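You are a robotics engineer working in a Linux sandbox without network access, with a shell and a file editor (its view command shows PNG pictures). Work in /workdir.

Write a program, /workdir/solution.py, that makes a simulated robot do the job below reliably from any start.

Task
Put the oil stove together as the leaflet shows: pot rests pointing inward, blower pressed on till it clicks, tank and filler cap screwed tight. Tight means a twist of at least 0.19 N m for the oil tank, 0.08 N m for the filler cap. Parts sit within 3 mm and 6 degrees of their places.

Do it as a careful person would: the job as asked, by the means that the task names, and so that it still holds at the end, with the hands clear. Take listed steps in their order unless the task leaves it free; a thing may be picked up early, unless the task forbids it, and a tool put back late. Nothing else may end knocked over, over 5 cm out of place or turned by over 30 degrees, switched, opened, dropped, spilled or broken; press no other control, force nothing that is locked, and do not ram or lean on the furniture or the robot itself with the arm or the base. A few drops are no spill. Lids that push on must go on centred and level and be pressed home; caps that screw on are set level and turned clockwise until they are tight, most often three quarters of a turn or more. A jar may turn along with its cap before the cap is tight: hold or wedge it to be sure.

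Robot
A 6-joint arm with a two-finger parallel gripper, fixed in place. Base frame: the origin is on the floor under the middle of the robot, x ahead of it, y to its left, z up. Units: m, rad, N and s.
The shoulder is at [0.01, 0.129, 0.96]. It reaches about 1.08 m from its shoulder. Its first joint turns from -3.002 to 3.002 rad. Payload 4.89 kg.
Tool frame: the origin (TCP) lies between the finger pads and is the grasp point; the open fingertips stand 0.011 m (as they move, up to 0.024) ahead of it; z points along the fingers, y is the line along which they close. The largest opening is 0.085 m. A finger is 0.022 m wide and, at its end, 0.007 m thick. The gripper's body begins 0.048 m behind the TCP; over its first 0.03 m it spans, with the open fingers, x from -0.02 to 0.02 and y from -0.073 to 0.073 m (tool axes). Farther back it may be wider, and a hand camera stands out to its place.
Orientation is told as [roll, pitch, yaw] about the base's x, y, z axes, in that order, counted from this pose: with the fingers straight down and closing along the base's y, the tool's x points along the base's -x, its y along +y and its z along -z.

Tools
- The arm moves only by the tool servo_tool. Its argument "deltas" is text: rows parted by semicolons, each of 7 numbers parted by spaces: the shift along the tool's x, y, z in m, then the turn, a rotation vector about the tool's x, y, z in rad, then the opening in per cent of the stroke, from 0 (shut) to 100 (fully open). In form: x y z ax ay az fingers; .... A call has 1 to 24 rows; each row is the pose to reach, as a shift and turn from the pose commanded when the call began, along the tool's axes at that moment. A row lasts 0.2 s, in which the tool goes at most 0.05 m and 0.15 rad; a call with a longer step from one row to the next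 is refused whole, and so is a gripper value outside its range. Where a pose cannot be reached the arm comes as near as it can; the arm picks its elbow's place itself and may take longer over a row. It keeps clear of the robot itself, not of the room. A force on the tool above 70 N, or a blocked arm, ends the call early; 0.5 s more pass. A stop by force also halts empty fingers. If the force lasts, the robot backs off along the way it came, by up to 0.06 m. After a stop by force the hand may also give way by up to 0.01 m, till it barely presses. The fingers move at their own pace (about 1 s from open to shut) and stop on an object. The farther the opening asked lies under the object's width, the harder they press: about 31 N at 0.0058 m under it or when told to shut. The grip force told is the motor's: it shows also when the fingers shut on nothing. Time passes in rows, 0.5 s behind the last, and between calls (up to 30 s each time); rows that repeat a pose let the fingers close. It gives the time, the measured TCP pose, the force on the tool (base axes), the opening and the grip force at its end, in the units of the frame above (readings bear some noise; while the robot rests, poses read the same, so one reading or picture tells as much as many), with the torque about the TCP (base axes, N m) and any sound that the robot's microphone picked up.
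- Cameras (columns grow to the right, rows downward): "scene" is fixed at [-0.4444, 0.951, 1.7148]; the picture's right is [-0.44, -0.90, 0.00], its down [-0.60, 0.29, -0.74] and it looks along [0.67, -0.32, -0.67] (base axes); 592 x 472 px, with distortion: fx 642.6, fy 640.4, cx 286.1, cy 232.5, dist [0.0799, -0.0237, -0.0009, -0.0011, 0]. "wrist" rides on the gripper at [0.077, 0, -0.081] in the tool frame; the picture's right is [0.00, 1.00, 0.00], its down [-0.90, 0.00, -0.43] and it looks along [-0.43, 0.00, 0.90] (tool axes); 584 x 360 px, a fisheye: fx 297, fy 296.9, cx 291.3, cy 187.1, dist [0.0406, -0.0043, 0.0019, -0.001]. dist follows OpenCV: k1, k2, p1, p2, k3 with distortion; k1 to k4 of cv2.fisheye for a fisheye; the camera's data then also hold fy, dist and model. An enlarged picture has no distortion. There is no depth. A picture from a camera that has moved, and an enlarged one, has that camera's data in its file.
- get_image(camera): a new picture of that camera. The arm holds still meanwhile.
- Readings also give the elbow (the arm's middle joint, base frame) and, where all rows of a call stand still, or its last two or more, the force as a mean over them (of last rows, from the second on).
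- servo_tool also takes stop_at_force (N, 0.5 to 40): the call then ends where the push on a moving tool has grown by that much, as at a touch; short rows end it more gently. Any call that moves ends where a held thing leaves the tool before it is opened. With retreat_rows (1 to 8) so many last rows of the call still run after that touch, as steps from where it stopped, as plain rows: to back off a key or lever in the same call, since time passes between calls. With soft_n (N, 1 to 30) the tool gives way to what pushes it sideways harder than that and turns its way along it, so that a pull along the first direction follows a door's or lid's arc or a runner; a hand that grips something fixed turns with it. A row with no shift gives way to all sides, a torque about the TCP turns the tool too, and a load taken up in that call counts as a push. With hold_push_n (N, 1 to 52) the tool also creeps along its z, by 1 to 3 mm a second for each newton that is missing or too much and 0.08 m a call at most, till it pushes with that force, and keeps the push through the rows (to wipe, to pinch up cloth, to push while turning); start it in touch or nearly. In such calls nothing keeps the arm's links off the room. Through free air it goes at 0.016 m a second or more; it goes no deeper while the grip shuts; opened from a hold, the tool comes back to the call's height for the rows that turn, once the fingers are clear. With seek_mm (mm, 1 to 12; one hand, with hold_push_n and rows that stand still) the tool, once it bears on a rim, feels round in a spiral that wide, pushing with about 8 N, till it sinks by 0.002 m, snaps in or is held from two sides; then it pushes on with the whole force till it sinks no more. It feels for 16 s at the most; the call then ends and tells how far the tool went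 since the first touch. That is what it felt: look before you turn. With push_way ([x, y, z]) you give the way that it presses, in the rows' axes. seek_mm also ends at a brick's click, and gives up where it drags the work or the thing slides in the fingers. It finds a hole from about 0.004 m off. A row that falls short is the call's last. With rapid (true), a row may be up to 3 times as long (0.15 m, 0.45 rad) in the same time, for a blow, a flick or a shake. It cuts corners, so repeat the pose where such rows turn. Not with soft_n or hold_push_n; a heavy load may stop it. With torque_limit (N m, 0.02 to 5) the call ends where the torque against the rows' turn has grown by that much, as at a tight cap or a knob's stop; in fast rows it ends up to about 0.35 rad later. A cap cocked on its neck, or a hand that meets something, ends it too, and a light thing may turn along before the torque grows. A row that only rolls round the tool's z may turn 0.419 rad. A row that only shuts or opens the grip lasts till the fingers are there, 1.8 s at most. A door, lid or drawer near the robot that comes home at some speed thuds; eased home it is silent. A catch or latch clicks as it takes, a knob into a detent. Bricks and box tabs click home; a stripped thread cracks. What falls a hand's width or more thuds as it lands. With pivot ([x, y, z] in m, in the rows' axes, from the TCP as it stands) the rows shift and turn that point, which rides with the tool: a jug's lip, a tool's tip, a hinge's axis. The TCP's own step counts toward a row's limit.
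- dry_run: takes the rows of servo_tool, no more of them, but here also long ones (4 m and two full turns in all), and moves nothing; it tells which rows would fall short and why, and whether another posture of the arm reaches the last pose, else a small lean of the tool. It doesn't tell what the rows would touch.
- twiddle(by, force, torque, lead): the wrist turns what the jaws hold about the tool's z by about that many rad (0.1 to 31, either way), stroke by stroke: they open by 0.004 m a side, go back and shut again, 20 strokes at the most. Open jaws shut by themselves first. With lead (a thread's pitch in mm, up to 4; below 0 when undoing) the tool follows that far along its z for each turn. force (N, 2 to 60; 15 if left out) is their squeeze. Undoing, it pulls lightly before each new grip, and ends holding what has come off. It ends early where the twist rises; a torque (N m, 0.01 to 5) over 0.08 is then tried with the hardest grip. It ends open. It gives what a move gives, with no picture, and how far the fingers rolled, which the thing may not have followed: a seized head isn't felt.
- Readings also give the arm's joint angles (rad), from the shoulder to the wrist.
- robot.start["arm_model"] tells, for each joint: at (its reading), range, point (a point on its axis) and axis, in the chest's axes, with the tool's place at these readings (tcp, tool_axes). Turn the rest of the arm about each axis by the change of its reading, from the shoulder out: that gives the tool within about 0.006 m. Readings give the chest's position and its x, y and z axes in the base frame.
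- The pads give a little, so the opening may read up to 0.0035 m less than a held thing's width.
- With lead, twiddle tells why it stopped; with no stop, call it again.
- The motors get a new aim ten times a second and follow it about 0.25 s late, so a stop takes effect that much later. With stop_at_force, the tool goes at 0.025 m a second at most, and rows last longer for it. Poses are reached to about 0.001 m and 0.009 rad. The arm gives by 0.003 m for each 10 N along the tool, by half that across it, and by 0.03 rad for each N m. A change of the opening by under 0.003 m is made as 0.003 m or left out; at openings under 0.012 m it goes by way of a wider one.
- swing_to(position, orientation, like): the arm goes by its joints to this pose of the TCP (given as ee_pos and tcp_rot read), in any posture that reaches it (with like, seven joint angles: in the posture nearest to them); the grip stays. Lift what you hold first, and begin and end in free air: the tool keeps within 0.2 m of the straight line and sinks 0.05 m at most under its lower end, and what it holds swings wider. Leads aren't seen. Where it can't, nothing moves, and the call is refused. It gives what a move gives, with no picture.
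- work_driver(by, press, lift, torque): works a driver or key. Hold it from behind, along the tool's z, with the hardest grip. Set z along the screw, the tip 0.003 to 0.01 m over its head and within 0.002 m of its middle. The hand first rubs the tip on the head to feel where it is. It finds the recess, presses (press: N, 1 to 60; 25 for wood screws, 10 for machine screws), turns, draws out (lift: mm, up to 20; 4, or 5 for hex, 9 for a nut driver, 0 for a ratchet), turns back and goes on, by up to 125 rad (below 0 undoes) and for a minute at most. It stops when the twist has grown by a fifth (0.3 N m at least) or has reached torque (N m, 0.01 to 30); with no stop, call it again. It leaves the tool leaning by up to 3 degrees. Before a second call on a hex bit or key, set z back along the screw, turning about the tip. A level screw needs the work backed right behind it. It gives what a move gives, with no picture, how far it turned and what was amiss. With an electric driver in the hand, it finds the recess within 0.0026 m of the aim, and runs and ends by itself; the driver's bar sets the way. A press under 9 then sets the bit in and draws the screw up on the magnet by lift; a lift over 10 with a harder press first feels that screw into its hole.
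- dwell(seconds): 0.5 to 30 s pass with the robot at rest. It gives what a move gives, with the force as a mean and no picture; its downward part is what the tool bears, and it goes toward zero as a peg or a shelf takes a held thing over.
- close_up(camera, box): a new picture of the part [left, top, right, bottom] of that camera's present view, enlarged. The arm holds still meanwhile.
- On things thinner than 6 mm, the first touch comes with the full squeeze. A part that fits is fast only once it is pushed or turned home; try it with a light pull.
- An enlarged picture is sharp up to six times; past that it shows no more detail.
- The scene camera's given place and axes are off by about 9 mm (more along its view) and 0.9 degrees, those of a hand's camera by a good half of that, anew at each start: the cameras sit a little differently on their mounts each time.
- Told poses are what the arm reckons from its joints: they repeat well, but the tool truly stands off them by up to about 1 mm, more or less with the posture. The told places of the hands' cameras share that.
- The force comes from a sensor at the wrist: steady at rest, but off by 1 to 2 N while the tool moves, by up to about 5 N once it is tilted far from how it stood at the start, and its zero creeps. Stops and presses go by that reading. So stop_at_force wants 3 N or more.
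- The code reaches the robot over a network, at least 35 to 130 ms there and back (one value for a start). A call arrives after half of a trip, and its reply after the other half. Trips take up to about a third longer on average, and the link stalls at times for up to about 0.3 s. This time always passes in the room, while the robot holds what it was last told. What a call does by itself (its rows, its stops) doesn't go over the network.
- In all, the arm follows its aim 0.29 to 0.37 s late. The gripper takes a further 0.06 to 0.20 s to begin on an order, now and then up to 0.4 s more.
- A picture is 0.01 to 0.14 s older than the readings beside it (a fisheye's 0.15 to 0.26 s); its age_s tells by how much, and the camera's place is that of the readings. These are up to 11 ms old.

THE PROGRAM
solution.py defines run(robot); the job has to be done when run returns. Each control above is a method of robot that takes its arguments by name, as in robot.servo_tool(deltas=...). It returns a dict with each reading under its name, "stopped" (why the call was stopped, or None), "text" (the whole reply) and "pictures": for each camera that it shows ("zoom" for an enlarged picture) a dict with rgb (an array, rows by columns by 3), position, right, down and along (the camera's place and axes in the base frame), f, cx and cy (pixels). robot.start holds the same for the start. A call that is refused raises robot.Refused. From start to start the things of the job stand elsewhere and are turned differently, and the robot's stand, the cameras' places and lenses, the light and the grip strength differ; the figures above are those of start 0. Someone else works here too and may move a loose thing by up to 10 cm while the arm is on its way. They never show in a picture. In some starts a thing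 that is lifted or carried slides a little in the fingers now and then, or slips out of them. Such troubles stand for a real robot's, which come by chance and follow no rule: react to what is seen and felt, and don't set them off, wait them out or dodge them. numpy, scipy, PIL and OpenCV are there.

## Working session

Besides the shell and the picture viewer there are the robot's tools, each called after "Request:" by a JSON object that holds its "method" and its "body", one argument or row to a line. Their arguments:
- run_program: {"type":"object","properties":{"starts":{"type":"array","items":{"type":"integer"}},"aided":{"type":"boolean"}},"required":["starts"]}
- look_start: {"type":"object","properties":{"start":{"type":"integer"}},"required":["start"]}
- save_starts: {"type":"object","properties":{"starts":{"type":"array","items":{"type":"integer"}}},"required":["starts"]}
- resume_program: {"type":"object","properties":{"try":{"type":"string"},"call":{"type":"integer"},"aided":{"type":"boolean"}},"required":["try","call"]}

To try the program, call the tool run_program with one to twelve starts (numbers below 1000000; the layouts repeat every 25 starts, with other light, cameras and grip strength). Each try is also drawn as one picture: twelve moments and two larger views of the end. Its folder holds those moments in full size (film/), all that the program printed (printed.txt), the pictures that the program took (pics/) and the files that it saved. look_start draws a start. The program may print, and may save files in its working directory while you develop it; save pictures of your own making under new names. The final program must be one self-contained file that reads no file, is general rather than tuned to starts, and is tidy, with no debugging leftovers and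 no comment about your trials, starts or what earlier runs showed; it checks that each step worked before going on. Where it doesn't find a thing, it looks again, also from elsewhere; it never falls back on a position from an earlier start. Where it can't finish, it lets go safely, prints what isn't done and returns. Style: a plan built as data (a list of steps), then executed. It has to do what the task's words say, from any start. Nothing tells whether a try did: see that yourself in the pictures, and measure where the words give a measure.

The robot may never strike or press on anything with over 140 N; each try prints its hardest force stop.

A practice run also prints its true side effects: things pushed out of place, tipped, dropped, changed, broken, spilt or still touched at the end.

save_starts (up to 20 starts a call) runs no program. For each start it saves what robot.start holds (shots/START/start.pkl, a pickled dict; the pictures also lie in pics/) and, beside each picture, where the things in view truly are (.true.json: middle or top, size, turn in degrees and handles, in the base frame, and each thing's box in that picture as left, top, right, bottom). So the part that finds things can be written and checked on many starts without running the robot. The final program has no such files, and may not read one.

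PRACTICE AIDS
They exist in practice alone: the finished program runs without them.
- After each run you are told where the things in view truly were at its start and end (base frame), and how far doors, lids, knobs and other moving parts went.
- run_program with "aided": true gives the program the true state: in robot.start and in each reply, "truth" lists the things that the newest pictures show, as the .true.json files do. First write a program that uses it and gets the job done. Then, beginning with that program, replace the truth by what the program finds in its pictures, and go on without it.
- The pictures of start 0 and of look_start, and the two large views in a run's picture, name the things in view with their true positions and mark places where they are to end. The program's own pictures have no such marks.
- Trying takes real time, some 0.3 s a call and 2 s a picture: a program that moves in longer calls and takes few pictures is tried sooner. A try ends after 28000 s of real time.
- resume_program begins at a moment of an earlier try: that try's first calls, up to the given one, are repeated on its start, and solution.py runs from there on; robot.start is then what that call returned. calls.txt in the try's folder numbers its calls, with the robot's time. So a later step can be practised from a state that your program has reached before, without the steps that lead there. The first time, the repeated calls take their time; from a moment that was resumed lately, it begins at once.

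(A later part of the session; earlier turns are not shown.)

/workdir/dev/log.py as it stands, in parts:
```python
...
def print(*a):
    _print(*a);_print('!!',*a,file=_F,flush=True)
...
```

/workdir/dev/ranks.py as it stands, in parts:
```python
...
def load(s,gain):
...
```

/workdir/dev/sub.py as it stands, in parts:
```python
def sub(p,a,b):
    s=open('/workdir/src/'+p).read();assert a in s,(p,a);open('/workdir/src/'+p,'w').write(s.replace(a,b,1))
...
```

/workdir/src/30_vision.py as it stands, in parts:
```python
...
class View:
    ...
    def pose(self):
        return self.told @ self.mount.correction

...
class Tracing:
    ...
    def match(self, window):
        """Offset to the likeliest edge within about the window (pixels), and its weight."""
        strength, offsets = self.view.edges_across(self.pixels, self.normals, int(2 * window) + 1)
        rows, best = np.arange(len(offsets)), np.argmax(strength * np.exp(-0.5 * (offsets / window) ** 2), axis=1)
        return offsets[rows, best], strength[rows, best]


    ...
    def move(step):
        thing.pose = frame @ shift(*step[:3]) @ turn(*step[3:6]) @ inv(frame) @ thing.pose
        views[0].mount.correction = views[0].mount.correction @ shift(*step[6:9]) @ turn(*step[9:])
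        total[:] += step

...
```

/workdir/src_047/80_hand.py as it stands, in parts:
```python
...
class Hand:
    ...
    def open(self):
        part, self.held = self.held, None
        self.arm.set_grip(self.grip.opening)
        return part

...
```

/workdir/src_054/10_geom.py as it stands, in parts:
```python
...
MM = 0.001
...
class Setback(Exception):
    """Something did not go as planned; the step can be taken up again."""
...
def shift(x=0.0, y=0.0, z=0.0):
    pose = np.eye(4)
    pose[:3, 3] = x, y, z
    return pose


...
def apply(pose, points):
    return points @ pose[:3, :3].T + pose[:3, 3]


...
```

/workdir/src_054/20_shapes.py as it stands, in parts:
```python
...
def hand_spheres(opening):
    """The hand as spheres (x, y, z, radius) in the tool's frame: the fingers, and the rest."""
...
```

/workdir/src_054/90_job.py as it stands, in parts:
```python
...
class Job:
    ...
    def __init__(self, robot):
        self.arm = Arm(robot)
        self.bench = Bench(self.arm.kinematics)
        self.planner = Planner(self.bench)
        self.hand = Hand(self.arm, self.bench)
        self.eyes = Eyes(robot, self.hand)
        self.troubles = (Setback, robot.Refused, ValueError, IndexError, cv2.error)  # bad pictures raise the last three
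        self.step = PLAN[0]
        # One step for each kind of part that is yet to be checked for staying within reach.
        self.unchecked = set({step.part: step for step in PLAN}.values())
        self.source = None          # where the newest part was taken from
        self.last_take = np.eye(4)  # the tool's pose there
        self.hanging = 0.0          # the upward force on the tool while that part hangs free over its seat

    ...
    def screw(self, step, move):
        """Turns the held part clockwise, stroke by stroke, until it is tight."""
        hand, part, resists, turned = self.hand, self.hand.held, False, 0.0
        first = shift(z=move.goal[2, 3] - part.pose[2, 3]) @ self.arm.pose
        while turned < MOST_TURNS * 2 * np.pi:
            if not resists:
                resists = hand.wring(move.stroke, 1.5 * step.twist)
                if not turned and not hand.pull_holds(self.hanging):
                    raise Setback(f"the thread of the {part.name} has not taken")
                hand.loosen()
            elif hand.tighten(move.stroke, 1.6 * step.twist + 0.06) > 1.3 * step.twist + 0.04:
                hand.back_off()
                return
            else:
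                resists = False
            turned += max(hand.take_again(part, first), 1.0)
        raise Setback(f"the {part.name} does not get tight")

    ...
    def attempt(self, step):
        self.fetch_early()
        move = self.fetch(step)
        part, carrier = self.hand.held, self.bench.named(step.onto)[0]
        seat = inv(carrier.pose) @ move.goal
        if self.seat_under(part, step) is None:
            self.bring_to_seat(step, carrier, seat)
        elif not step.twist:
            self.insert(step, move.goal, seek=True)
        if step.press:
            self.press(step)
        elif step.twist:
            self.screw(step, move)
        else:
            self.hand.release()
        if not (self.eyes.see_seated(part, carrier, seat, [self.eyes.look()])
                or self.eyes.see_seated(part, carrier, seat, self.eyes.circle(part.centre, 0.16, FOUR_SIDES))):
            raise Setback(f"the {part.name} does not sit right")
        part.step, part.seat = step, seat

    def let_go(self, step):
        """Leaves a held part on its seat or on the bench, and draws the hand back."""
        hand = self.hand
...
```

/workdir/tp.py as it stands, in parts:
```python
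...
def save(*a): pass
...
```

```bash
cd /workdir; for d in runs/058_start176 runs/059_start176; do echo == $d; cat $d/printed.txt | cut -c1-900; done; cat src/40_arm.py; grep -n "def fingertip" -A6 src/*.py; grep -n "def room" -A22 src/50_bench.py;  grep -n "def robot_spheres" -A16 src/50_bench.py
```

```text
== runs/058_start176
clock: 1035.6 | ee_pos: [0.7198, 0.4296, 0.9401] | tcp_rot: [0.002, 0.009, -2.402] | ft_force: [0.0, 0.0, 2.3] | wrist_torque: [-0.05, 0.1, -0.02] | opening: 0.0337 | grasp_force: 36.4 | joint angles: [0.405, 0.757, 0.0, 1.038, 1.805, 1.571, 2.808]
[{'name': 'oil tank', 'centre': [0.719, 0.429, 0.882], 'size': [0.056, 0.056, 0.094], 'yaw': 29.0, 'tilt': 0, 'foot_top_z': [0.835, 0.929]}, {'name': 'filler cap', 'centre': [0.719, 0.429, 0.928], 'size': [0.034, 0.034, 0.015], 'yaw': -30.0, 'tilt': 0, 'foot_top_z': [0.92, 0.935]}]
clock: 1037.0 | ee_pos: [0.7198, 0.4296, 0.9401] | tcp_rot: [0.002, 0.009, -2.402] | ft_force: [0.0, -0.2, 2.5] | mean force: [-0.06, -0.28, 2.5] | wrist_torque: [-0.01, 0.08, -0.02] | opening: 0.0337 | grasp_force: 35.6 | joint angles: [0.405, 0.757, 0.0, 1.038, 1.805, 1.571, 2.808]
== runs/059_start176
clock: 1062.5 | ee_pos: [0.7201, 0.429, 0.9384] | tcp_rot: [0.0, 0.004, 3.082] | ft_force: [0.2, 0.0, 0.4] | wrist_torque: [-0.02, 0.0, 0.22] | opening: 0.0332 | grasp_force: 35.1 | joint angles: [0.405, 0.761, 0.0, 1.035, 1.798, 1.573, -2.677]
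[{'name': 'oil tank', 'centre': [0.719, 0.429, 0.882], 'size': [0.056, 0.056, 0.094], 'yaw': 29.0, 'tilt': 0, 'foot_top_z': [0.835, 0.929]}, {'name': 'filler cap', 'centre': [0.719, 0.429, 0.928], 'size': [0.034, 0.034, 0.015], 'yaw': -33.0, 'tilt': 0, 'foot_top_z': [0.92, 0.935]}]
clock: 1063.9 | ee_pos: [0.7201, 0.429, 0.9384] | tcp_rot: [0.0, 0.004, 3.079] | ft_force: [0.2, 0.0, 0.1] | mean force: [0.09, 0.04, -0.06] | wrist_torque: [-0.02, 0.02, 0.18] | opening: 0.0332 | grasp_force: 43.2 | joint angles: [0.405, 0.761, 0.0, 1.035, 1.798, 1.573, -2.674]

# ----------------------------------------------------------------------------------------- arm

STROKE = 0.085
ARM_GIVE = 0.3 * MM  # for each newton


def fingertip(opening):
    """How far the fingertips stand ahead of the TCP."""
    return -0.033 + np.sqrt(0.057 ** 2 - (opening / 2 - 0.0057) ** 2)


class Kinematics:
    """Closed-form kinematics of the arm in its elbow-up posture, for stacks of poses."""

    def __init__(self, start):
        model = start["arm_model"]
        joints = [0, 1, 3, 4, 5, 6]
        points = np.array(model["point"])[joints]
        self.origin = points[0] + start["chest position"]
        self.range = np.array(model["range"])[joints] + [0.08, -0.08]
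        self.range[4:] = (0.4, 2.48), (-2.85, 2.85)  # bent farther, the open fingers would meet the wrist
        across = np.array(model["axis"][1])
        offsets = np.diff(points, axis=0)
        aside = offsets @ across
        self.upper, self.fore = norm(offsets - np.outer(aside, across), axis=1)[1:3]
        self.forearm_aside, self.wrist_aside = aside[:3].sum(), aside[:4].sum()
        self.wrist = norm(offsets[4, :2])
        self.hand = norm(points[5] - model["tcp"]) + abs(offsets[4, 2])

    @staticmethod
    def wrist_axes(yaw, pitch, roll):
        return Rotation.from_euler("ZYX", np.c_[yaw, pitch, roll]).as_matrix()

    def solve(self, poses, margin=0.0):
        """Joint angles for these poses, and which of the poses are within reach, with this angle to spare."""
        poses = np.reshape(poses, (-1, 4, 4))
        along = poses[:, :3, 2]
        centre = poses[:, :3, 3] - self.hand * along - self.origin
        out = np.sqrt(np.maximum(norm(centre[:, :2], axis=1) ** 2 - self.wrist_aside ** 2, 1e-6))
        yaw = np.arctan2(centre[:, 1], centre[:, 0]) - np.arctan2(self.wrist_aside, out)
        ahead = along[:, 0] * np.cos(yaw) + along[:, 1] * np.sin(yaw)
        aside = along[:, 1] * np.cos(yaw) - along[:, 0] * np.sin(yaw)
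        pitch, roll = np.arctan2(-ahead, -along[:, 2]), np.arcsin(np.clip(aside, -1, 1))
        x, z = out - self.wrist * np.cos(pitch), centre[:, 2] + self.wrist * np.sin(pitch)
        cosine = (x * x + z * z - self.upper ** 2 - self.fore ** 2) / (2 * self.upper * self.fore)
        elbow = np.arccos(np.clip(cosine, -1, 1))
        shoulder = np.arctan2(x, z) - np.arctan2(self.fore * np.sin(elbow),
                                                 self.upper + self.fore * np.cos(elbow))
        rest = self.wrist_axes(yaw, pitch, roll).transpose(0, 2, 1) @ (poses @ FINGERS_DOWN)[:, :3, :3]
        angles = np.c_[yaw, shoulder, elbow, shoulder + elbow - pitch, np.pi / 2 - roll,
                       -np.arctan2(rest[:, 1, 0], rest[:, 0, 0])]
        within = ((angles > self.range[:, 0] + margin) & (angles < self.range[:, 1] - margin)).all(axis=1)
        # Turned far to a side, the upper arm would meet the robot's body; the sooner, the more it leans back.
        within &= yaw > np.interp(shoulder, [-0.4, 0, 1.2], [-1.2, -1.81, -2.0]) + margin
        within &= yaw < np.interp(shoulder, [-0.4, 0.05], [0.4, 2.1]) - margin
        return angles, within & (x > 0.22) & (norm(poses[:, :2, 3] - self.origin[:2], axis=1) > 0.28)

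    def within_reach(self, pose):
        """The nearest pose at the same height that the arm reaches."""
        if self.solve(pose)[1][0]:
            return pose
        outward = self.facing(pose[:3, 3])[:3, 0]
        turns = np.array([about_vertical(self.origin, angle) for angle in np.arange(-20, 21) * 0.03])
        shifts = np.array([shift(*outward * distance) for distance in np.arange(-75, 40) * 4 * MM])
        poses = np.reshape(turns[:, None] @ shifts @ pose, (-1, 4, 4))
        return poses[np.argmin(norm(poses[:, :3, 3] - pose[:3, 3], axis=1) - self.solve(poses)[1])]

    def facing(self, point):
        """The frame at a point whose x axis leads away from the robot."""
        x, y = point[:2] - self.origin[:2]
        return shift(*point) @ turn(z=np.arctan2(y, x))

    def links(self, angles):
        """Places of the elbow and the three wrist joints, and the poses of the tool."""
        yaw, shoulder, elbow, wrist, roll, spin = angles.T
        pitch, zero = shoulder + elbow - wrist, 0 * yaw
        first = np.c_[self.upper * np.sin(shoulder), zero + self.forearm_aside, self.upper * np.cos(shoulder)]
        second = first + self.fore * np.c_[np.sin(shoulder + elbow), zero, np.cos(shoulder + elbow)]
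        third = second + [0, self.wrist_aside - self.forearm_aside, 0]
        fourth = third + self.wrist * np.c_[np.cos(pitch), zero, -np.sin(pitch)]
        places = np.stack([first, second, third, fourth], axis=1)
        places = places @ self.wrist_axes(yaw, zero, zero).transpose(0, 2, 1) + self.origin
        poses = np.tile(np.eye(4), (len(angles), 1, 1))
        poses[:, :3, :3] = (self.wrist_axes(yaw, pitch, np.pi / 2 - roll) @ self.wrist_axes(-spin, zero, zero)
                            @ FINGERS_DOWN[:3, :3])
        poses[:, :3, 3] = places[:, 3] + self.hand * poses[:, :3, 2]
        return places, poses

    def can_follow(self, poses):
        """Whether the arm can go through these poses, which lie close together, without a jump."""
        angles, within = self.solve(poses)
        return within[1:-1].all() and abs(np.diff(angles, axis=0)).max() < 0.5

    def between(self, start, end, level):
        """Poses from start to end: all joints turn evenly, or, if level, as far as it keeps the tool's lean even."""
        poses = self.links(np.linspace(*self.solve([start, end])[0], 241))[1]
        return tipped(poses, np.linspace(start[2, :3], end[2, :3], 241)) if level else poses

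    def sweep(self, start, end, level):
        """Rows from start (left out) to end; level ones if they are asked for and within reach."""
        poses = self.between(start, end, level and self.can_follow(self.between(start, end, True)))
        steps = inv(poses[:-1]) @ poses[1:]
        effort = np.maximum(norm(steps[:, :3, 3], axis=1) / 0.04, norm(rotation_vector(steps), axis=1) / 0.12)
        effort = np.r_[0, np.cumsum(effort)]
        marks = np.linspace(0, effort[-1], int(effort[-1]) + 2)[1:-1]
        return [*poses[np.searchsorted(effort, marks)], end]


class Arm:
    """Moves the tool and keeps the newest readings."""

    def __init__(self, robot):
        self.robot = robot
        self.kinematics = Kinematics(robot.start)
        self.grip, self.heard = STROKE, ""
        self.note(robot.start)

    def note(self, reply):
        self.pose = shift(*reply["ee_pos"])
        self.pose[:3, :3] = Rotation.from_euler("xyz", reply["tcp_rot"]).as_matrix()
        self.pose = self.pose @ FINGERS_DOWN
        self.opening = reply["opening"]
        self.force = np.array(reply.get("mean force", reply["ft_force"]), float)
        self.torque = np.array(reply["wrist_torque"], float)
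        self.text = reply["text"]
        self.heard += "".join(row for row in reply["text"].splitlines() if row.startswith("heard"))
        return reply["stopped"] or ("out of reach" if "out of reach" in reply["text"] else None)

    def follow(self, poses, **options):
        """Takes the tool through these poses; returns why it stopped early, or None."""
        origin, percent = self.pose, float(np.clip(100 * self.grip / STROKE, 0, 100))
        for first in range(0, len(poses), 24):
            batch = poses[first:first + 24]
            steps = inv(origin) @ np.array(batch)
            rows = np.c_[steps[:, :3, 3], rotation_vector(steps), np.full(len(steps), percent)]
            deltas = "; ".join(" ".join(f"{value:.5f}" for value in row) for row in rows)
            stopped = self.note(self.robot.servo_tool(deltas=deltas, **options))
            if stopped:
                return stopped
            origin = batch[-1]
        return None

        self.grip = opening
        self.follow([self.pose])

    def rest(self, seconds=0.5):
        self.note(self.robot.dwell(seconds=seconds))

src/40_arm.py:8:def fingertip(opening):
src/40_arm.py-9-    """How far the fingertips stand ahead of the TCP."""
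src/40_arm.py-10-    return -0.033 + np.sqrt(0.057 ** 2 - (opening / 2 - 0.0057) ** 2)
src/40_arm.py-11-
src/40_arm.py-12-
src/40_arm.py-13-class Kinematics:
src/40_arm.py-14-    """Closed-form kinematics of the arm in its elbow-up posture, for stacks of poses."""
37:    def room(self, spheres, things, top=True):
38-        """For each row of spheres, the least room that the things, and the bench top if it counts, leave it."""
39-        centres, radii = spheres[..., :3].reshape(-1, 3), spheres[..., 3].ravel()
40-        room = centres[:, 2] - top * self.z + 1 * MM
41-        for thing in things:
42-            local = apply(inv(thing.pose), centres)
43-            room = np.minimum(room, thing.shape.distances(local, radii + AMPLE_ROOM))
44-            if thing.name == "leaflet":
45-                room = np.minimum(room, WALL_BEHIND_LEAFLET - local[:, 0])
46-        return np.minimum((room - radii).reshape(spheres.shape[:2]).min(axis=1), AMPLE_ROOM)
47-
48-    def exposure(self, points):
49-        """For each point, how far it is from being well inside the bench's edges."""
50-        hull = cv2.convexHull(np.float32(self.inner))
51-        inset = [cv2.pointPolygonTest(hull, (x, y), True) for x, y in np.array(points)[:, :2].tolist()]
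52-        return np.maximum(WELL_INSIDE - Carving.BORDER - np.array(inset), 0)
53-
54-    def free_spots(self, part):
55-        """Places to set a part down, well apart from each other; roomy, safe, handy and near ones first."""
56-        spots = np.c_[self.inner, np.full(len(self.inner), self.z)]
57-        room = np.full(len(spots), 0.13)
58-        for thing, height in itertools.product(self.besides(part), (0.02, 0.08)):
59-            room = np.minimum(room, thing.shape.distances(apply(inv(thing.pose), spots + [0, 0, height]), 0.13))
--
96:    def room(self, spheres):
97-        return self.bench.room(spheres, self.bench.besides(self.held))
98-
99-    def effort(self, start, end):
100-        first, last = self.kinematics.solve([start, end])[0]
101-        return gap(start, end)[0] + 0.15 * norm(last - first)
102-
103-    def way_up(self, start):
104-        """The corners of the part's way off the bench: straight up, or first out from under something."""
105-        def merit(way):
106-            poses = np.array([*np.linspace(start, way[0], 4)[1:], *np.linspace(way[0], way[1], 5)[1:]])
107-            part = spheres_at(poses @ inv(self.grip.tool), self.held.shape.spheres)
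108-            spheres = np.hstack([self.bench.robot_spheres(poses, self.grip.width), part])
109-            room = self.bench.room(spheres, self.bench.besides(self.held), top=False)
110-            return np.minimum(room, 4 * MM).mean() - 0.04 * gap(start, way[0])[0]
111-
112-        ways = [[shift(x, y, 3 * MM) @ start, self.kinematics.within_reach(shift(x, y, LIFT) @ start)]
113-                for x, y in [(0, 0), *outline(12) * 12 * MM, *outline(12) * 24 * MM]]
114-        lies_low = apply(self.held.pose, self.held.shape.corners)[:, 2].min() < self.bench.z + 10 * MM
115-        return max(ways, key=merit) if lies_low else ways[0]
116-
117-    def way_in(self, start):
118-        """The start, and a level way from it that takes a part near the bench's edge well inside, if there is one."""
69:    def robot_spheres(self, poses, opening):
70-        """Hand and arm as spheres for each of the tool's poses, with a margin behind the fingers."""
71-        poses = np.reshape(poses, (-1, 4, 4))
72-        fingers, body = hand_spheres(opening)
73-        joints = self.kinematics.links(self.kinematics.solve(poses)[0])[0]
74-        mix = np.array([[4, 0, 0, 0], [3, 1, 0, 0], [2, 2, 0, 0], [1, 3, 0, 0], [0, 4, 0, 0],
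75-                        [0, 2, 2, 0], [0, 0, 4.5, -0.5], [0, 0, 2, 2], [0, 0, 0, 4]]) / 4
76-        radii = np.array([85, 60, 60, 60, 70, 52, 58, 52, 68]) * MM
77-        links = np.dstack([mix @ joints, np.tile(radii, (len(poses), 1))])
78-        return np.hstack([spheres_at(poses, np.vstack([fingers, body + [0, 0, 0, 5 * MM]])), links])
79-
80-
81-class Pathfinder:
82-    """Finds ways that keep the robot, and a part that it holds with this grip, clear of everything."""
83-
84-    def __init__(self, bench, opening, held, grip):
85-        self.bench, self.kinematics = bench, bench.kinematics
```

```bash
cd /workdir; grep -h -E "^.{0,12}(wring|twist|again|seated (cap|tank))" $(ls -d runs/04[5-9]*/log.txt runs/05*/log.txt 2>/dev/null | head -6) | cut -c1-230 | head -80; ls runs/*/log.txt | wc -l
```

```text
wring 5.498 <740.6 329.6 837.8 mm 0.4 -0.2 -143.9 deg> [-0.2 -0.3 0.8] [0.04 -0.01 0.04] 
again <0.8 -0.1 0.6 mm -0.2 -0.2 0.4 deg>
wring 5.498 <740.7 329.7 832.4 mm -0.1 -0.8 -144.3 deg> [-0.9 -0.6 5] [0.08 -0.02 0.04] 
again <-0.3 -0.5 -0.0 mm -0.1 0.4 -0.1 deg>
wring 5.498 <740.6 329.5 833.3 mm 0.6 -0.5 -143.9 deg> [-0.6 -0.3 3.9] [0.01 -0.04 0.04] 
again <-0.3 -0.4 -0.6 mm -0.1 -0.3 -0.0 deg>
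wring 5.498 <741.1 329.8 834.6 mm 0.6 -0.5 41.8 deg> [-0.2 0.2 1.4] [0.03 -0.05 -0.35] stopped in row 19: the torque grew by the amount a
again <-0.1 0.3 -0.0 mm -0.2 -0.1 -0.0 deg>
twist 0.54 heard: snap
seated tank [0.916 0.912] <-0.1 -0.1 0.3 mm 0.1 -0.1 -0.0 deg> #77
wring 5.498 <740.4 329.4 920.1 mm -0.4 0.0 -143.7 deg> [0.4 -0.1 3.5] [0.04 -0.07 0.01] 
again <-0.7 -0.6 -0.8 mm 0.3 -0.1 0.3 deg>
wring 5.498 <740.3 328.9 916.8 mm 0.2 -0.3 -51.0 deg> [-0.2 0.1 1.7] [0.05 -0.07 -0.14] stopped in row 8: the torque grew by the amount as
again <0.3 -0.5 -0.2 mm -0.2 0.3 -0.3 deg>
twist 0.2201 heard: snap
seated cap [0.939 0.91] <-0.1 0.1 0.4 mm -0.1 -0.1 0.0 deg> #85
seated tank [0.931 0.929] <-0.1 -0.0 0.1 mm -0.0 0.5 0.2 deg> #89
seated cap [0.874 0.875] <-0.5 -0.2 -0.3 mm 0.2 0.2 -0.0 deg> #103
wring 3.403 <708.5 524.8 837.5 mm 0.5 -0.4 -54.3 deg> [3 1.8 2.5] [-0.11 0.13 0.11] 
again <0.1 0.2 -0.2 mm 0.1 -0.1 -0.1 deg>
wring 3.403 <708.0 525.4 833.1 mm 0.6 0.1 -54.3 deg> [3.3 3.9 4.2] [-0.1 -0.24 0.09] 
again <0.7 -0.3 -0.5 mm 0.4 -0.0 0.1 deg>
wring 3.403 <707.8 525.4 833.3 mm 0.1 -0.1 -54.3 deg> [1.7 1.4 3.2] [-0.14 0.02 0.12] 
again <0.3 0.2 0.3 mm 0.0 0.2 0.2 deg>
wring 3.403 <708.1 525.1 832.5 mm 0.4 -0.0 -53.8 deg> [3.9 3.8 4.1] [-0.17 -0.02 0.13] 
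again <0.1 0.1 -0.0 mm -0.2 0.0 -0.1 deg>
wring 3.403 <708.1 525.1 832.8 mm 0.4 -0.0 -53.8 deg> [3.7 3 4] [-0.03 -0.18 0.11] 
again <-0.2 -0.3 0.6 mm 0.1 -0.1 -0.1 deg>
wring 3.403 <708.0 526.2 833.1 mm 0.7 -0.4 45.1 deg> [2.6 1.2 -0.9] [-0.08 0.14 -0.22] stopped in row 15: the torque grew by the amount a
again <-0.1 -0.5 -0.1 mm -0.1 -0.2 0.1 deg>
twist 0.3716 heard: snap
seated tank [0.929 0.924] <0.2 0.1 -0.1 mm 0.1 0.0 0.0 deg> #73
wring 5.498 <707.7 524.9 919.9 mm 0.5 -0.1 -129.4 deg> [0.5 -0.2 3.1] [-0.11 -0.05 0] 
again <0.3 -0.3 0.4 mm 0.2 0.2 -0.3 deg>
wring 5.498 <707.2 524.7 916.0 mm 0.6 0.3 -36.0 deg> [-0.3 0.2 0.3] [-0.06 -0.04 -0.16] stopped in row 8: the torque grew by the amount as
again <-0.2 -0.1 0.2 mm 0.1 -0.2 -0.3 deg>
twist 0.11 heard: snap
again <-0.2 0.5 0.0 mm -0.3 0.0 -0.3 deg>
wring 5.498 <707.3 524.7 918.2 mm 0.1 -0.7 -176.0 deg> [-0.2 0 0.5] [0.08 -0.04 -0.14] stopped in row 2: the torque grew by the amount as
again <-0.3 -0.1 0.0 mm -0.2 0.0 -0.2 deg>
twist 0.3 heard: snap
seated cap [0.948 0.958] <-0.5 -0.1 0.7 mm 0.0 -0.1 -0.0 deg> #81
seated tank [0.899 0.92] <-0.2 -0.0 0.1 mm -0.2 0.0 0.3 deg> #85
seated cap [0.91 0.914] <-0.2 -0.1 -0.8 mm -0.8 0.4 -0.1 deg> #99
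wring 5.498 <642.9 414.4 837.8 mm 0.3 0.2 -134.2 deg> [-1.1 0.6 0.3] [-0.08 -0.14 -0.04] 
again <-0.7 -0.0 0.4 mm 0.3 0.2 -0.2 deg>
wring 5.498 <642.2 413.9 832.3 mm 0.1 0.7 -134.5 deg> [-3.4 -2.4 3.6] [-0.19 -0.37 0.06] 
again <-0.1 0.2 -0.2 mm -0.1 -0.0 -0.1 deg>
wring 5.498 <642.6 414.2 832.9 mm 0.2 0.4 -134.7 deg> [-0.6 0.7 4] [-0.1 -0.1 0.04] 
again <0.4 0.1 0.1 mm 0.2 0.1 -0.0 deg>
wring 5.498 <642.8 413.3 833.6 mm -0.3 0.1 51.9 deg> [-1.8 0.2 1.7] [-0.01 -0.21 -0.32] stopped in row 19: the torque grew by the amount a
again <0.0 0.1 -0.5 mm 0.1 0.2 -0.2 deg>
twist 0.9405 heard: snap
seated tank [0.936 0.936] <0.4 0.0 0.0 mm -0.0 0.0 0.1 deg> #93
wring 5.498 <642.8 414.3 919.8 mm 0.0 0.4 -134.8 deg> [-0.8 0.3 3.6] [-0.08 -0.06 0.03] 
again <0.1 0.0 -0.4 mm 0.0 0.0 -0.1 deg>
wring 5.498 <642.5 414.0 916.3 mm 0.2 1.1 -37.7 deg> [-0.3 0.9 0.7] [-0.13 -0.03 -0.11] stopped in row 8: the torque grew by the amount as
again <-0.2 0.5 0.2 mm 0.3 0.4 -0.3 deg>
twist 0.5401 heard: snap
seated cap [0.957 0.896] <-0.3 0.1 0.5 mm -0.1 0.0 -0.0 deg> #101
seated tank [0.953 0.965] <-0.0 0.3 0.1 mm -0.1 0.3 0.3 deg> #105
seated cap [0.767 0.753] <-0.3 -0.3 -0.3 mm 0.2 0.6 0.0 deg> #117
wring 5.498 <719.6 429.7 837.2 mm -0.2 -0.2 -137.8 deg> [3.5 -1.2 -0.4] [-0.03 0.02 0.05] 
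again <-0.4 0.1 0.2 mm -0.2 0.3 0.2 deg>
wring 5.498 <719.8 429.5 832.1 mm 0.3 -0.2 -137.5 deg> [1.9 1.3 4.7] [-0.14 0.07 0.04] 
again <-0.2 -0.3 0.6 mm 0.0 0.2 0.1 deg>
wring 5.498 <719.3 429.4 831.9 mm -0.2 -0.2 -137.5 deg> [0.2 0.6 3.7] [-0.14 0.08 0.04] 
again <-0.7 0.2 -0.7 mm 0.0 -0.2 0.4 deg>
wring 5.498 <719.3 432.0 833.7 mm 0.8 -0.3 48.8 deg> [0 2 0.1] [-0.11 -0.04 -0.36] stopped in row 19: the torque grew by the amount a
again <-0.0 -0.1 -0.2 mm 0.2 0.2 0.1 deg>
twist 0.8791 heard: snap
seated tank [0.884 0.884] <-0.7 0.7 -0.2 mm -0.6 -0.3 0.0 deg> #87
wring 5.498 <719.2 429.7 919.5 mm -0.5 -0.0 -137.6 deg> [-1.1 -2.7 3.2] [-0.1 -0.09 0.02] 
again <0.1 0.6 -0.3 mm -0.3 -0.1 -0.3 deg>
wring 5.498 <719.9 430.1 915.3 mm -0.8 -0.8 -44.4 deg> [0.7 1.1 -0.4] [-0.11 -0.07 -0.15] stopped in row 8: the torque grew by the amount as
again <-0.6 -0.9 1.1 mm 0.1 0.1 0.1 deg>
twist 0.2692 heard: snap
seated cap [0.999 0.948] <-0.3 0.1 0.6 mm 0.0 -0.1 0.0 deg> #95
seated tank [0.961 0.949] <0.2 -0.2 0.2 mm -0.5 0.4 -0.2 deg> #99
seated cap [0.826 0.829] <-0.3 -0.1 -0.2 mm 0.0 0.2 0.1 deg> #113
113
```

```bash
cd /workdir; d=runs/057_start176; ls $d/pics | tail -44 | grep -v json; grep -n close_up $d/calls.txt | tail -16; cat $d/printed.txt; for f in $(ls $d/pics/*.json | tail -14); do python - "$f" <<'E'
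import json,sys
j=json.load(open(sys.argv[1])); print(sys.argv[1][-22:], [round(x,4) for x in j['position']], [round(x,3) for x in j['along']])
E
done
```

```text
377_zoom.png
385_zoom.png
389_zoom.png
395_zoom.png
403_zoom.png
406_zoom.png
409_zoom.png
412_zoom.png
416_zoom.png
422_zoom.png
427_zoom.png
431_zoom.png
474_zoom.png
479_zoom.png
486_zoom.png
491_zoom.png
495_zoom.png
520_zoom.png
523_zoom.png
526_zoom.png
529_zoom.png
532_zoom.png
365:365 810.9 s close_up
368:368 815.6 s close_up
372:372 829.6 s close_up
378:378 839.7 s close_up
382:382 852.8 s close_up
386:386 857.8 s close_up
427:427 968.9 s close_up
432:432 987.6 s close_up
438:438 996.5 s close_up
443:443 1013.1 s close_up
447:447 1018.4 s close_up
471:471 1067.7 s close_up
474:474 1075.3 s close_up
477:477 1079.8 s close_up
480:480 1084.6 s close_up
483:483 1089.3 s close_up
oil tank screwed onto the valve: the tank slipped out of the fingers
The stove is put together.
176/pics/416_zoom.json [0.3368, 0.6201, 0.9487] [0.261, 0.337, -0.904]
176/pics/422_zoom.json [0.3357, 0.6199, 0.9023] [0.268, 0.335, -0.903]
176/pics/427_zoom.json [0.7947, 0.4247, 1.0079] [-0.432, 0.022, -0.901]
176/pics/431_zoom.json [0.7971, 0.4257, 0.987] [-0.432, 0.021, -0.901]
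176/pics/474_zoom.json [0.7976, 0.4236, 1.0436] [-0.434, 0.03, -0.9]
176/pics/479_zoom.json [0.5109, 0.3078, 0.8864] [0.422, 0.092, -0.902]
176/pics/486_zoom.json [0.5108, 0.3122, 0.8709] [0.426, 0.067, -0.902]
176/pics/491_zoom.json [0.7983, 0.4272, 1.0598] [-0.435, 0.013, -0.9]
176/pics/495_zoom.json [0.7975, 0.4257, 1.0361] [-0.428, 0.016, -0.904]
176/pics/520_zoom.json [0.7966, 0.4235, 1.0589] [-0.428, 0.029, -0.903]
176/pics/523_zoom.json [0.5186, 0.4619, 1.1261] [0.406, 0.407, -0.818]
176/pics/526_zoom.json [0.6752, 0.3775, 1.0916] [-0.28, 0.687, -0.671]
176/pics/529_zoom.json [0.5769, 0.5193, 1.1528] [0.165, 0.164, -0.973]
176/pics/532_zoom.json [0.4351, 0.6174, 1.0922] [0.683, -0.273, -0.677]
```

```bash
cd /workdir; python - <<'E'
from PIL import Image
d='runs/057_start176/pics/'
ims=[Image.open(d+f'{n}_zoom.png').convert('RGB') for n in (479,486,491,495,520,523)]
w,h=ims[0].size
W=Image.new('RGB',(w*3,h*2))
for i,im in enumerate(ims): W.paste(im.resize((w,h)),((i%3)*w,(i//3)*h))
W=W.resize((1800,int(1800*h*2/(w*3))))
W.save('v/c176.png'); print(w,h)
E
```

```text
584 584
```

View /workdir/v/c176.png

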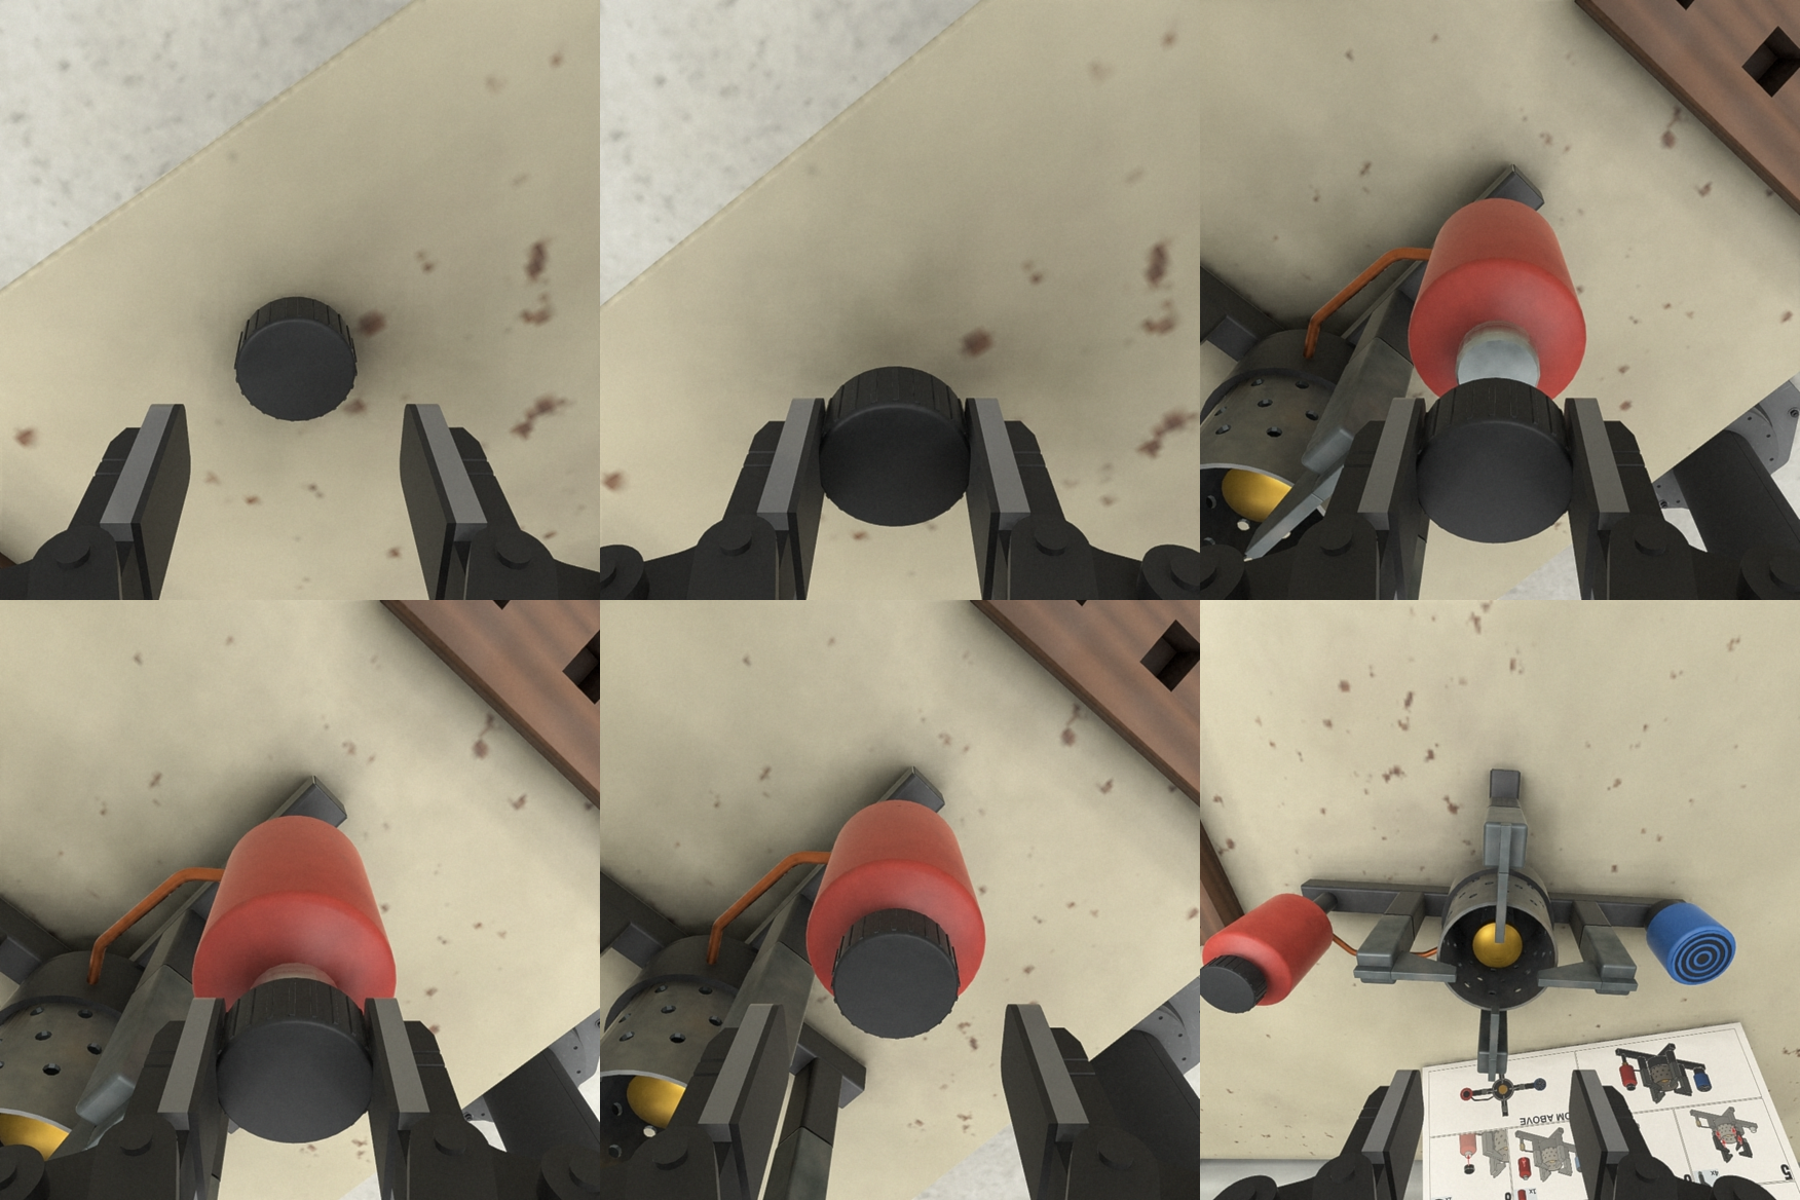

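```bash
cd /workdir; python - <<'E'
import glob,re,numpy as np
out={}
for f in sorted(glob.glob('runs/0[3-5]*/log.txt')):
    insp=False
    for l in open(f):
        if l.startswith('== inspect'): insp=True
        elif l.startswith('=='): insp=False
        m=re.match(r'seated (cap|tank) \[(\S+)\s+(\S+)\s*\] <(\S+) (\S+) (\S+) mm',l)
        if m: out.setdefault((m[1],insp),[]).append((float(m[6]),float(m[2]),f))
for k,v in out.items():
    z=np.array([a[0] for a in v]); print(k,len(z),np.percentile(z,[0,5,50,95,100]).round(2), sorted(v)[-4:])
E
grep -n "def spheres_at" -A8 src/*.py; grep -n "def apply" -A5 src/10_geom.py; cat dev/sub.py
```

```text
('tank', False) 68 [-1.4  -0.56  0.    0.76  1.3 ] [(0.8, 0.875, 'runs/041_start105/log.txt'), (0.9, 0.883, 'runs/041_start109/log.txt'), (0.9, 0.9, 'runs/047_start131/log.txt'), (1.3, 0.86, 'runs/047_start130/log.txt')]
('cap', False) 66 [0.2  0.32 0.6  0.9  1.  ] [(0.9, 0.975, 'runs/043_start132/log.txt'), (0.9, 0.98, 'runs/047_start134/log.txt'), (0.9, 0.987, 'runs/047_start133/log.txt'), (1.0, 0.904, 'runs/035_start85/log.txt')]
('tank', True) 68 [-0.8  -0.6  -0.05  0.36  0.9 ] [(0.4, 0.914, 'runs/044_start120/log.txt'), (0.5, 0.881, 'runs/034_start2/log.txt'), (0.5, 0.958, 'runs/043_start112/log.txt'), (0.9, 0.961, 'runs/041_start106/log.txt')]
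('cap', True) 66 [-1.1  -0.78 -0.2   0.3   0.7 ] [(0.3, 0.822, 'runs/047_start137/log.txt'), (0.3, 0.859, 'runs/046_start142/log.txt'), (0.7, 0.86, 'runs/043_start113/log.txt'), (0.7, 0.904, 'runs/043_start132/log.txt')]
src/50_bench.py:12:def spheres_at(poses, spheres):
src/50_bench.py-13-    centres = spheres[:, :3] @ poses[:, :3, :3].transpose(0, 2, 1) + poses[:, None, :3, 3]
src/50_bench.py-14-    return np.dstack([centres, np.broadcast_to(spheres[:, 3], centres.shape[:2])])
src/50_bench.py-15-
src/50_bench.py-16-
src/50_bench.py-17-class Bench:
src/50_bench.py-18-    """What stands on the bench, and how near the robot would come to it."""
src/50_bench.py-19-
src/50_bench.py-20-    def __init__(self, kinematics, z=BENCH_HEIGHT, things=()):
47:def apply(pose, points):
48-    return points @ pose[:3, :3].T + pose[:3, 3]
49-
50-
51-def rotation_vector(pose):
52-    return Rotation.from_matrix(pose[..., :3, :3]).as_rotvec()
def sub(p,a,b):
    s=open('/workdir/src/'+p).read();assert a in s,(p,a);open('/workdir/src/'+p,'w').write(s.replace(a,b,1))
def between(p,a,z,b):
    s=open('/workdir/src/'+p).read();i=s.index(a);j=s.index(z,i) if z else len(s);open('/workdir/src/'+p,'w').write(s[:i]+b+s[j:])
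```

```bash
cd /workdir; cat > /tmp/patch.py <<'E'
from sub import *
sub('90_job.py','''        first = shift(z=move.goal[2, 3] - part.pose[2, 3]) @ self.arm.pose
        while turned''','''        # Each new grip stays above the part's foot, where the fingertips cannot rub on what carries it.
        tips = apply(self.arm.pose, hand_spheres(hand.grip.width)[0][:, :3])[:, 2].min() - FINGER_END
        first = shift(z=move.goal[2, 3] - min(part.pose[2, 3], tips - 3 * MM)) @ self.arm.pose
        while turned''')
sub('90_job.py','''            raise Setback(f"the {part.name} does not sit right")
        part.step''','''            raise Setback(f"the {part.name} does not sit right")
        if step.twist and step not in self.doubted and (part.pose - carrier.pose @ seat)[2, 3] > 1.3 * MM:
            self.doubted.add(step)
            raise Setback(f"the {part.name} seems to stand high, and is tightened once more")
        part.step''')
sub('90_job.py','''        self.source = None          # where''','''        self.doubted = set()        # the steps whose screwed part has been taken again to make sure
        self.source = None          # where''')
E
PYTHONPATH=dev:$PYTHONPATH python /tmp/patch.py; python - <<'E'
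import re
s=open('/workdir/src/90_job.py').read()
s=s.replace('''        tips = apply(self.arm.pose, hand_spheres(hand.grip.width)[0][:, :3])[:, 2].min() - FINGER_END
''','''        fingers = hand_spheres(hand.grip.width)[0]
        tips = np.min(apply(self.arm.pose, fingers[:, :3])[:, 2] - fingers[:, 3])
''')
open('/workdir/src/90_job.py','w').write(s)
E
grep -n "def screw" -A24 src/90_job.py; cat mk.sh; cat dev/log.py | head -60
```

```text
168:    def screw(self, step, move):
169-        """Turns the held part clockwise, stroke by stroke, until it is tight."""
170-        hand, part, resists, turned = self.hand, self.hand.held, False, 0.0
171-        # Each new grip stays above the part's foot, where the fingertips cannot rub on what carries it.
172-        fingers = hand_spheres(hand.grip.width)[0]
173-        tips = np.min(apply(self.arm.pose, fingers[:, :3])[:, 2] - fingers[:, 3])
174-        first = shift(z=move.goal[2, 3] - min(part.pose[2, 3], tips - 3 * MM)) @ self.arm.pose
175-        while turned < MOST_TURNS * 2 * np.pi:
176-            if not resists:
177-                resists = hand.wring(move.stroke, 1.5 * step.twist)
178-                if not turned and not hand.pull_holds(self.hanging):
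179-                    raise Setback(f"the thread of the {part.name} has not taken")
180-                hand.loosen()
181-            elif hand.tighten(move.stroke, 1.6 * step.twist + 0.06) > 1.3 * step.twist + 0.04:
182-                hand.back_off()
183-                return
184-            else:
185-                resists = False
186-            turned += max(hand.take_again(part, first), 1.0)
187-        raise Setback(f"the {part.name} does not get tight")
188-
189-    # Steps
190-
191-    def choose(self, step):
192-        """The part for a step and its next move, if any: the farthest of those that need the fewest rests."""
#!/bin/bash
# usage: mk.sh [extra files]
cd /workdir; cat src/*.py "$@" > solution.py; python -c "import ast;ast.parse(open('solution.py').read())"


import pickle, time, sys
_saved=set();_n=[0];JOB=[None];_t0=time.time();_F=open('log.txt','w')
def _fmt(a):
    if isinstance(a,np.ndarray):
        if a.shape==(4,4): return '<%s mm %s deg>'%(' '.join('%.1f'%x for x in a[:3,3]*1000),' '.join('%.1f'%x for x in rotation_vector(a)/DEG))
        return '['+' '.join('%.3g'%x for x in a.ravel())+']'
    if isinstance(a,(float,np.floating)): return '%.4g'%a
    return str(a)
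_print=print
def print(*a):
    _print(*a);_print('!!',*a,file=_F,flush=True)
def log(*args,view=None):
    tag=''
    if view is not None:
        _n[0]+=1;tag=' #%d'%_n[0]
        im=view.rgb[...,::-1].copy();things=JOB[0].bench.things
        for t in things:
            tr=Tracing(t,view,[o for o in things if o is not t],400)
            if len(tr.points)<3: continue
            tr.update(np.eye(4));off,st=tr.match(2.)
            for p,o,s in zip(tr.pixels,off,st): cv2.circle(im,tuple(np.round(p*16).astype(int)),14,(0,255,0) if abs(o)<1.5 and s>.2 else (0,0,255),-1,cv2.LINE_AA,4)
        cv2.imwrite('o%03d.jpg'%_n[0],im)
    _print(' '.join(_fmt(a) for a in args)+tag,file=_F,flush=True)
def save(job,name):
    h=job.hand;g=h.grip
    if name in _saved: return
    _saved.add(name)
    pickle.dump(dict(things=[(t.name,t.pose,PLAN.index(t.step) if t.step else None,t.seat) for t in job.bench.things],z=job.bench.z,inner=job.bench.inner,hue=job.eyes.hue,ahead=job.eyes.ahead,mount=job.eyes.mount.correction,held=job.bench.things.index(h.held) if h.held else None,grip=g and (g.tool,g.width),g=job.arm.grip,start={k:v for k,v in job.arm.robot.start.items()}),open(name,'wb'))
def restore(robot,name):
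    S=pickle.load(open(name,'rb'));robot.start=S['start'];job=Job(robot);JOB[0]=job
    job.bench.things=[Thing(t[0],t[1],None if t[2] is None else PLAN[t[2]],*t[3:]) for t in S['things']]
    job.bench.z,job.bench.inner,job.eyes.hue,job.eyes.mount.correction=S['z'],S['inner'],S['hue'],S['mount']
    job.eyes.ahead=S.get('ahead',job.eyes.ahead)
    job.arm.grip=S['g'];job.arm.rest()
    if S['held'] is not None: h=job.hand;h.held=job.bench.things[S['held']];h.grip=Grip(h.held.name,*S['grip'][:2])
    return job
def tail(job):
    return ' | '.join(l for l in job.arm.text.split('\n') if not l.startswith(('clock','ee_pos','tcp_rot','ft_force','wrist_torque','opening','grasp_force','joint','elbow','chest','mean force')))[:260]
def tru(robot,*names):
    r=robot.get_image(camera='scene')
    log('   truth',[(t['name'],t['centre'],t['yaw'],t['tilt']) for t in r.get('truth',[]) if any(n in t['name'] for n in names)])
def clock(job):
    return job.arm.text.split('clock')[1].split('\n')[0]
_T=open('trace.txt','w');_follow=Arm.follow
def _traced(self,poses,**o):
    if not len(poses): return None
    r=_follow(self,poses,**o);e=poses[-1]
    _print(self.text.split('clock')[1].split('\n')[0],sys._getframe(2).f_code.co_name,sys._getframe(3).f_code.co_name,len(poses),{k:v for k,v in o.items() if k!='push_way'} or '',_fmt(self.pose),'err',_fmt((self.pose[:3,3]-e[:3,3])*1000),'%.1fdeg'%(gap(self.pose,e)[1]/DEG),_fmt(self.force),_fmt(self.torque),self.opening,' | '.join(l for l in self.text.split('\n') if not l.startswith(('clock','ee_pos','tcp_rot','ft_force','wrist_torque','opening','grasp_force','joint','elbow','chest','mean force')))[:260],file=_T,flush=True)
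    return r
Arm.follow=_traced
```

```bash
cd /workdir; ./mk.sh dev/log.py; sed -i 's/\[2, 3\] > 1.3 \* MM:/[2, 3] > -9 * MM:/' solution.py; grep -n "> -9 \* MM" solution.py
```

```text
2015:        if step.twist and step not in self.doubted and (part.pose - carrier.pose @ seat)[2, 3] > -9 * MM:
```

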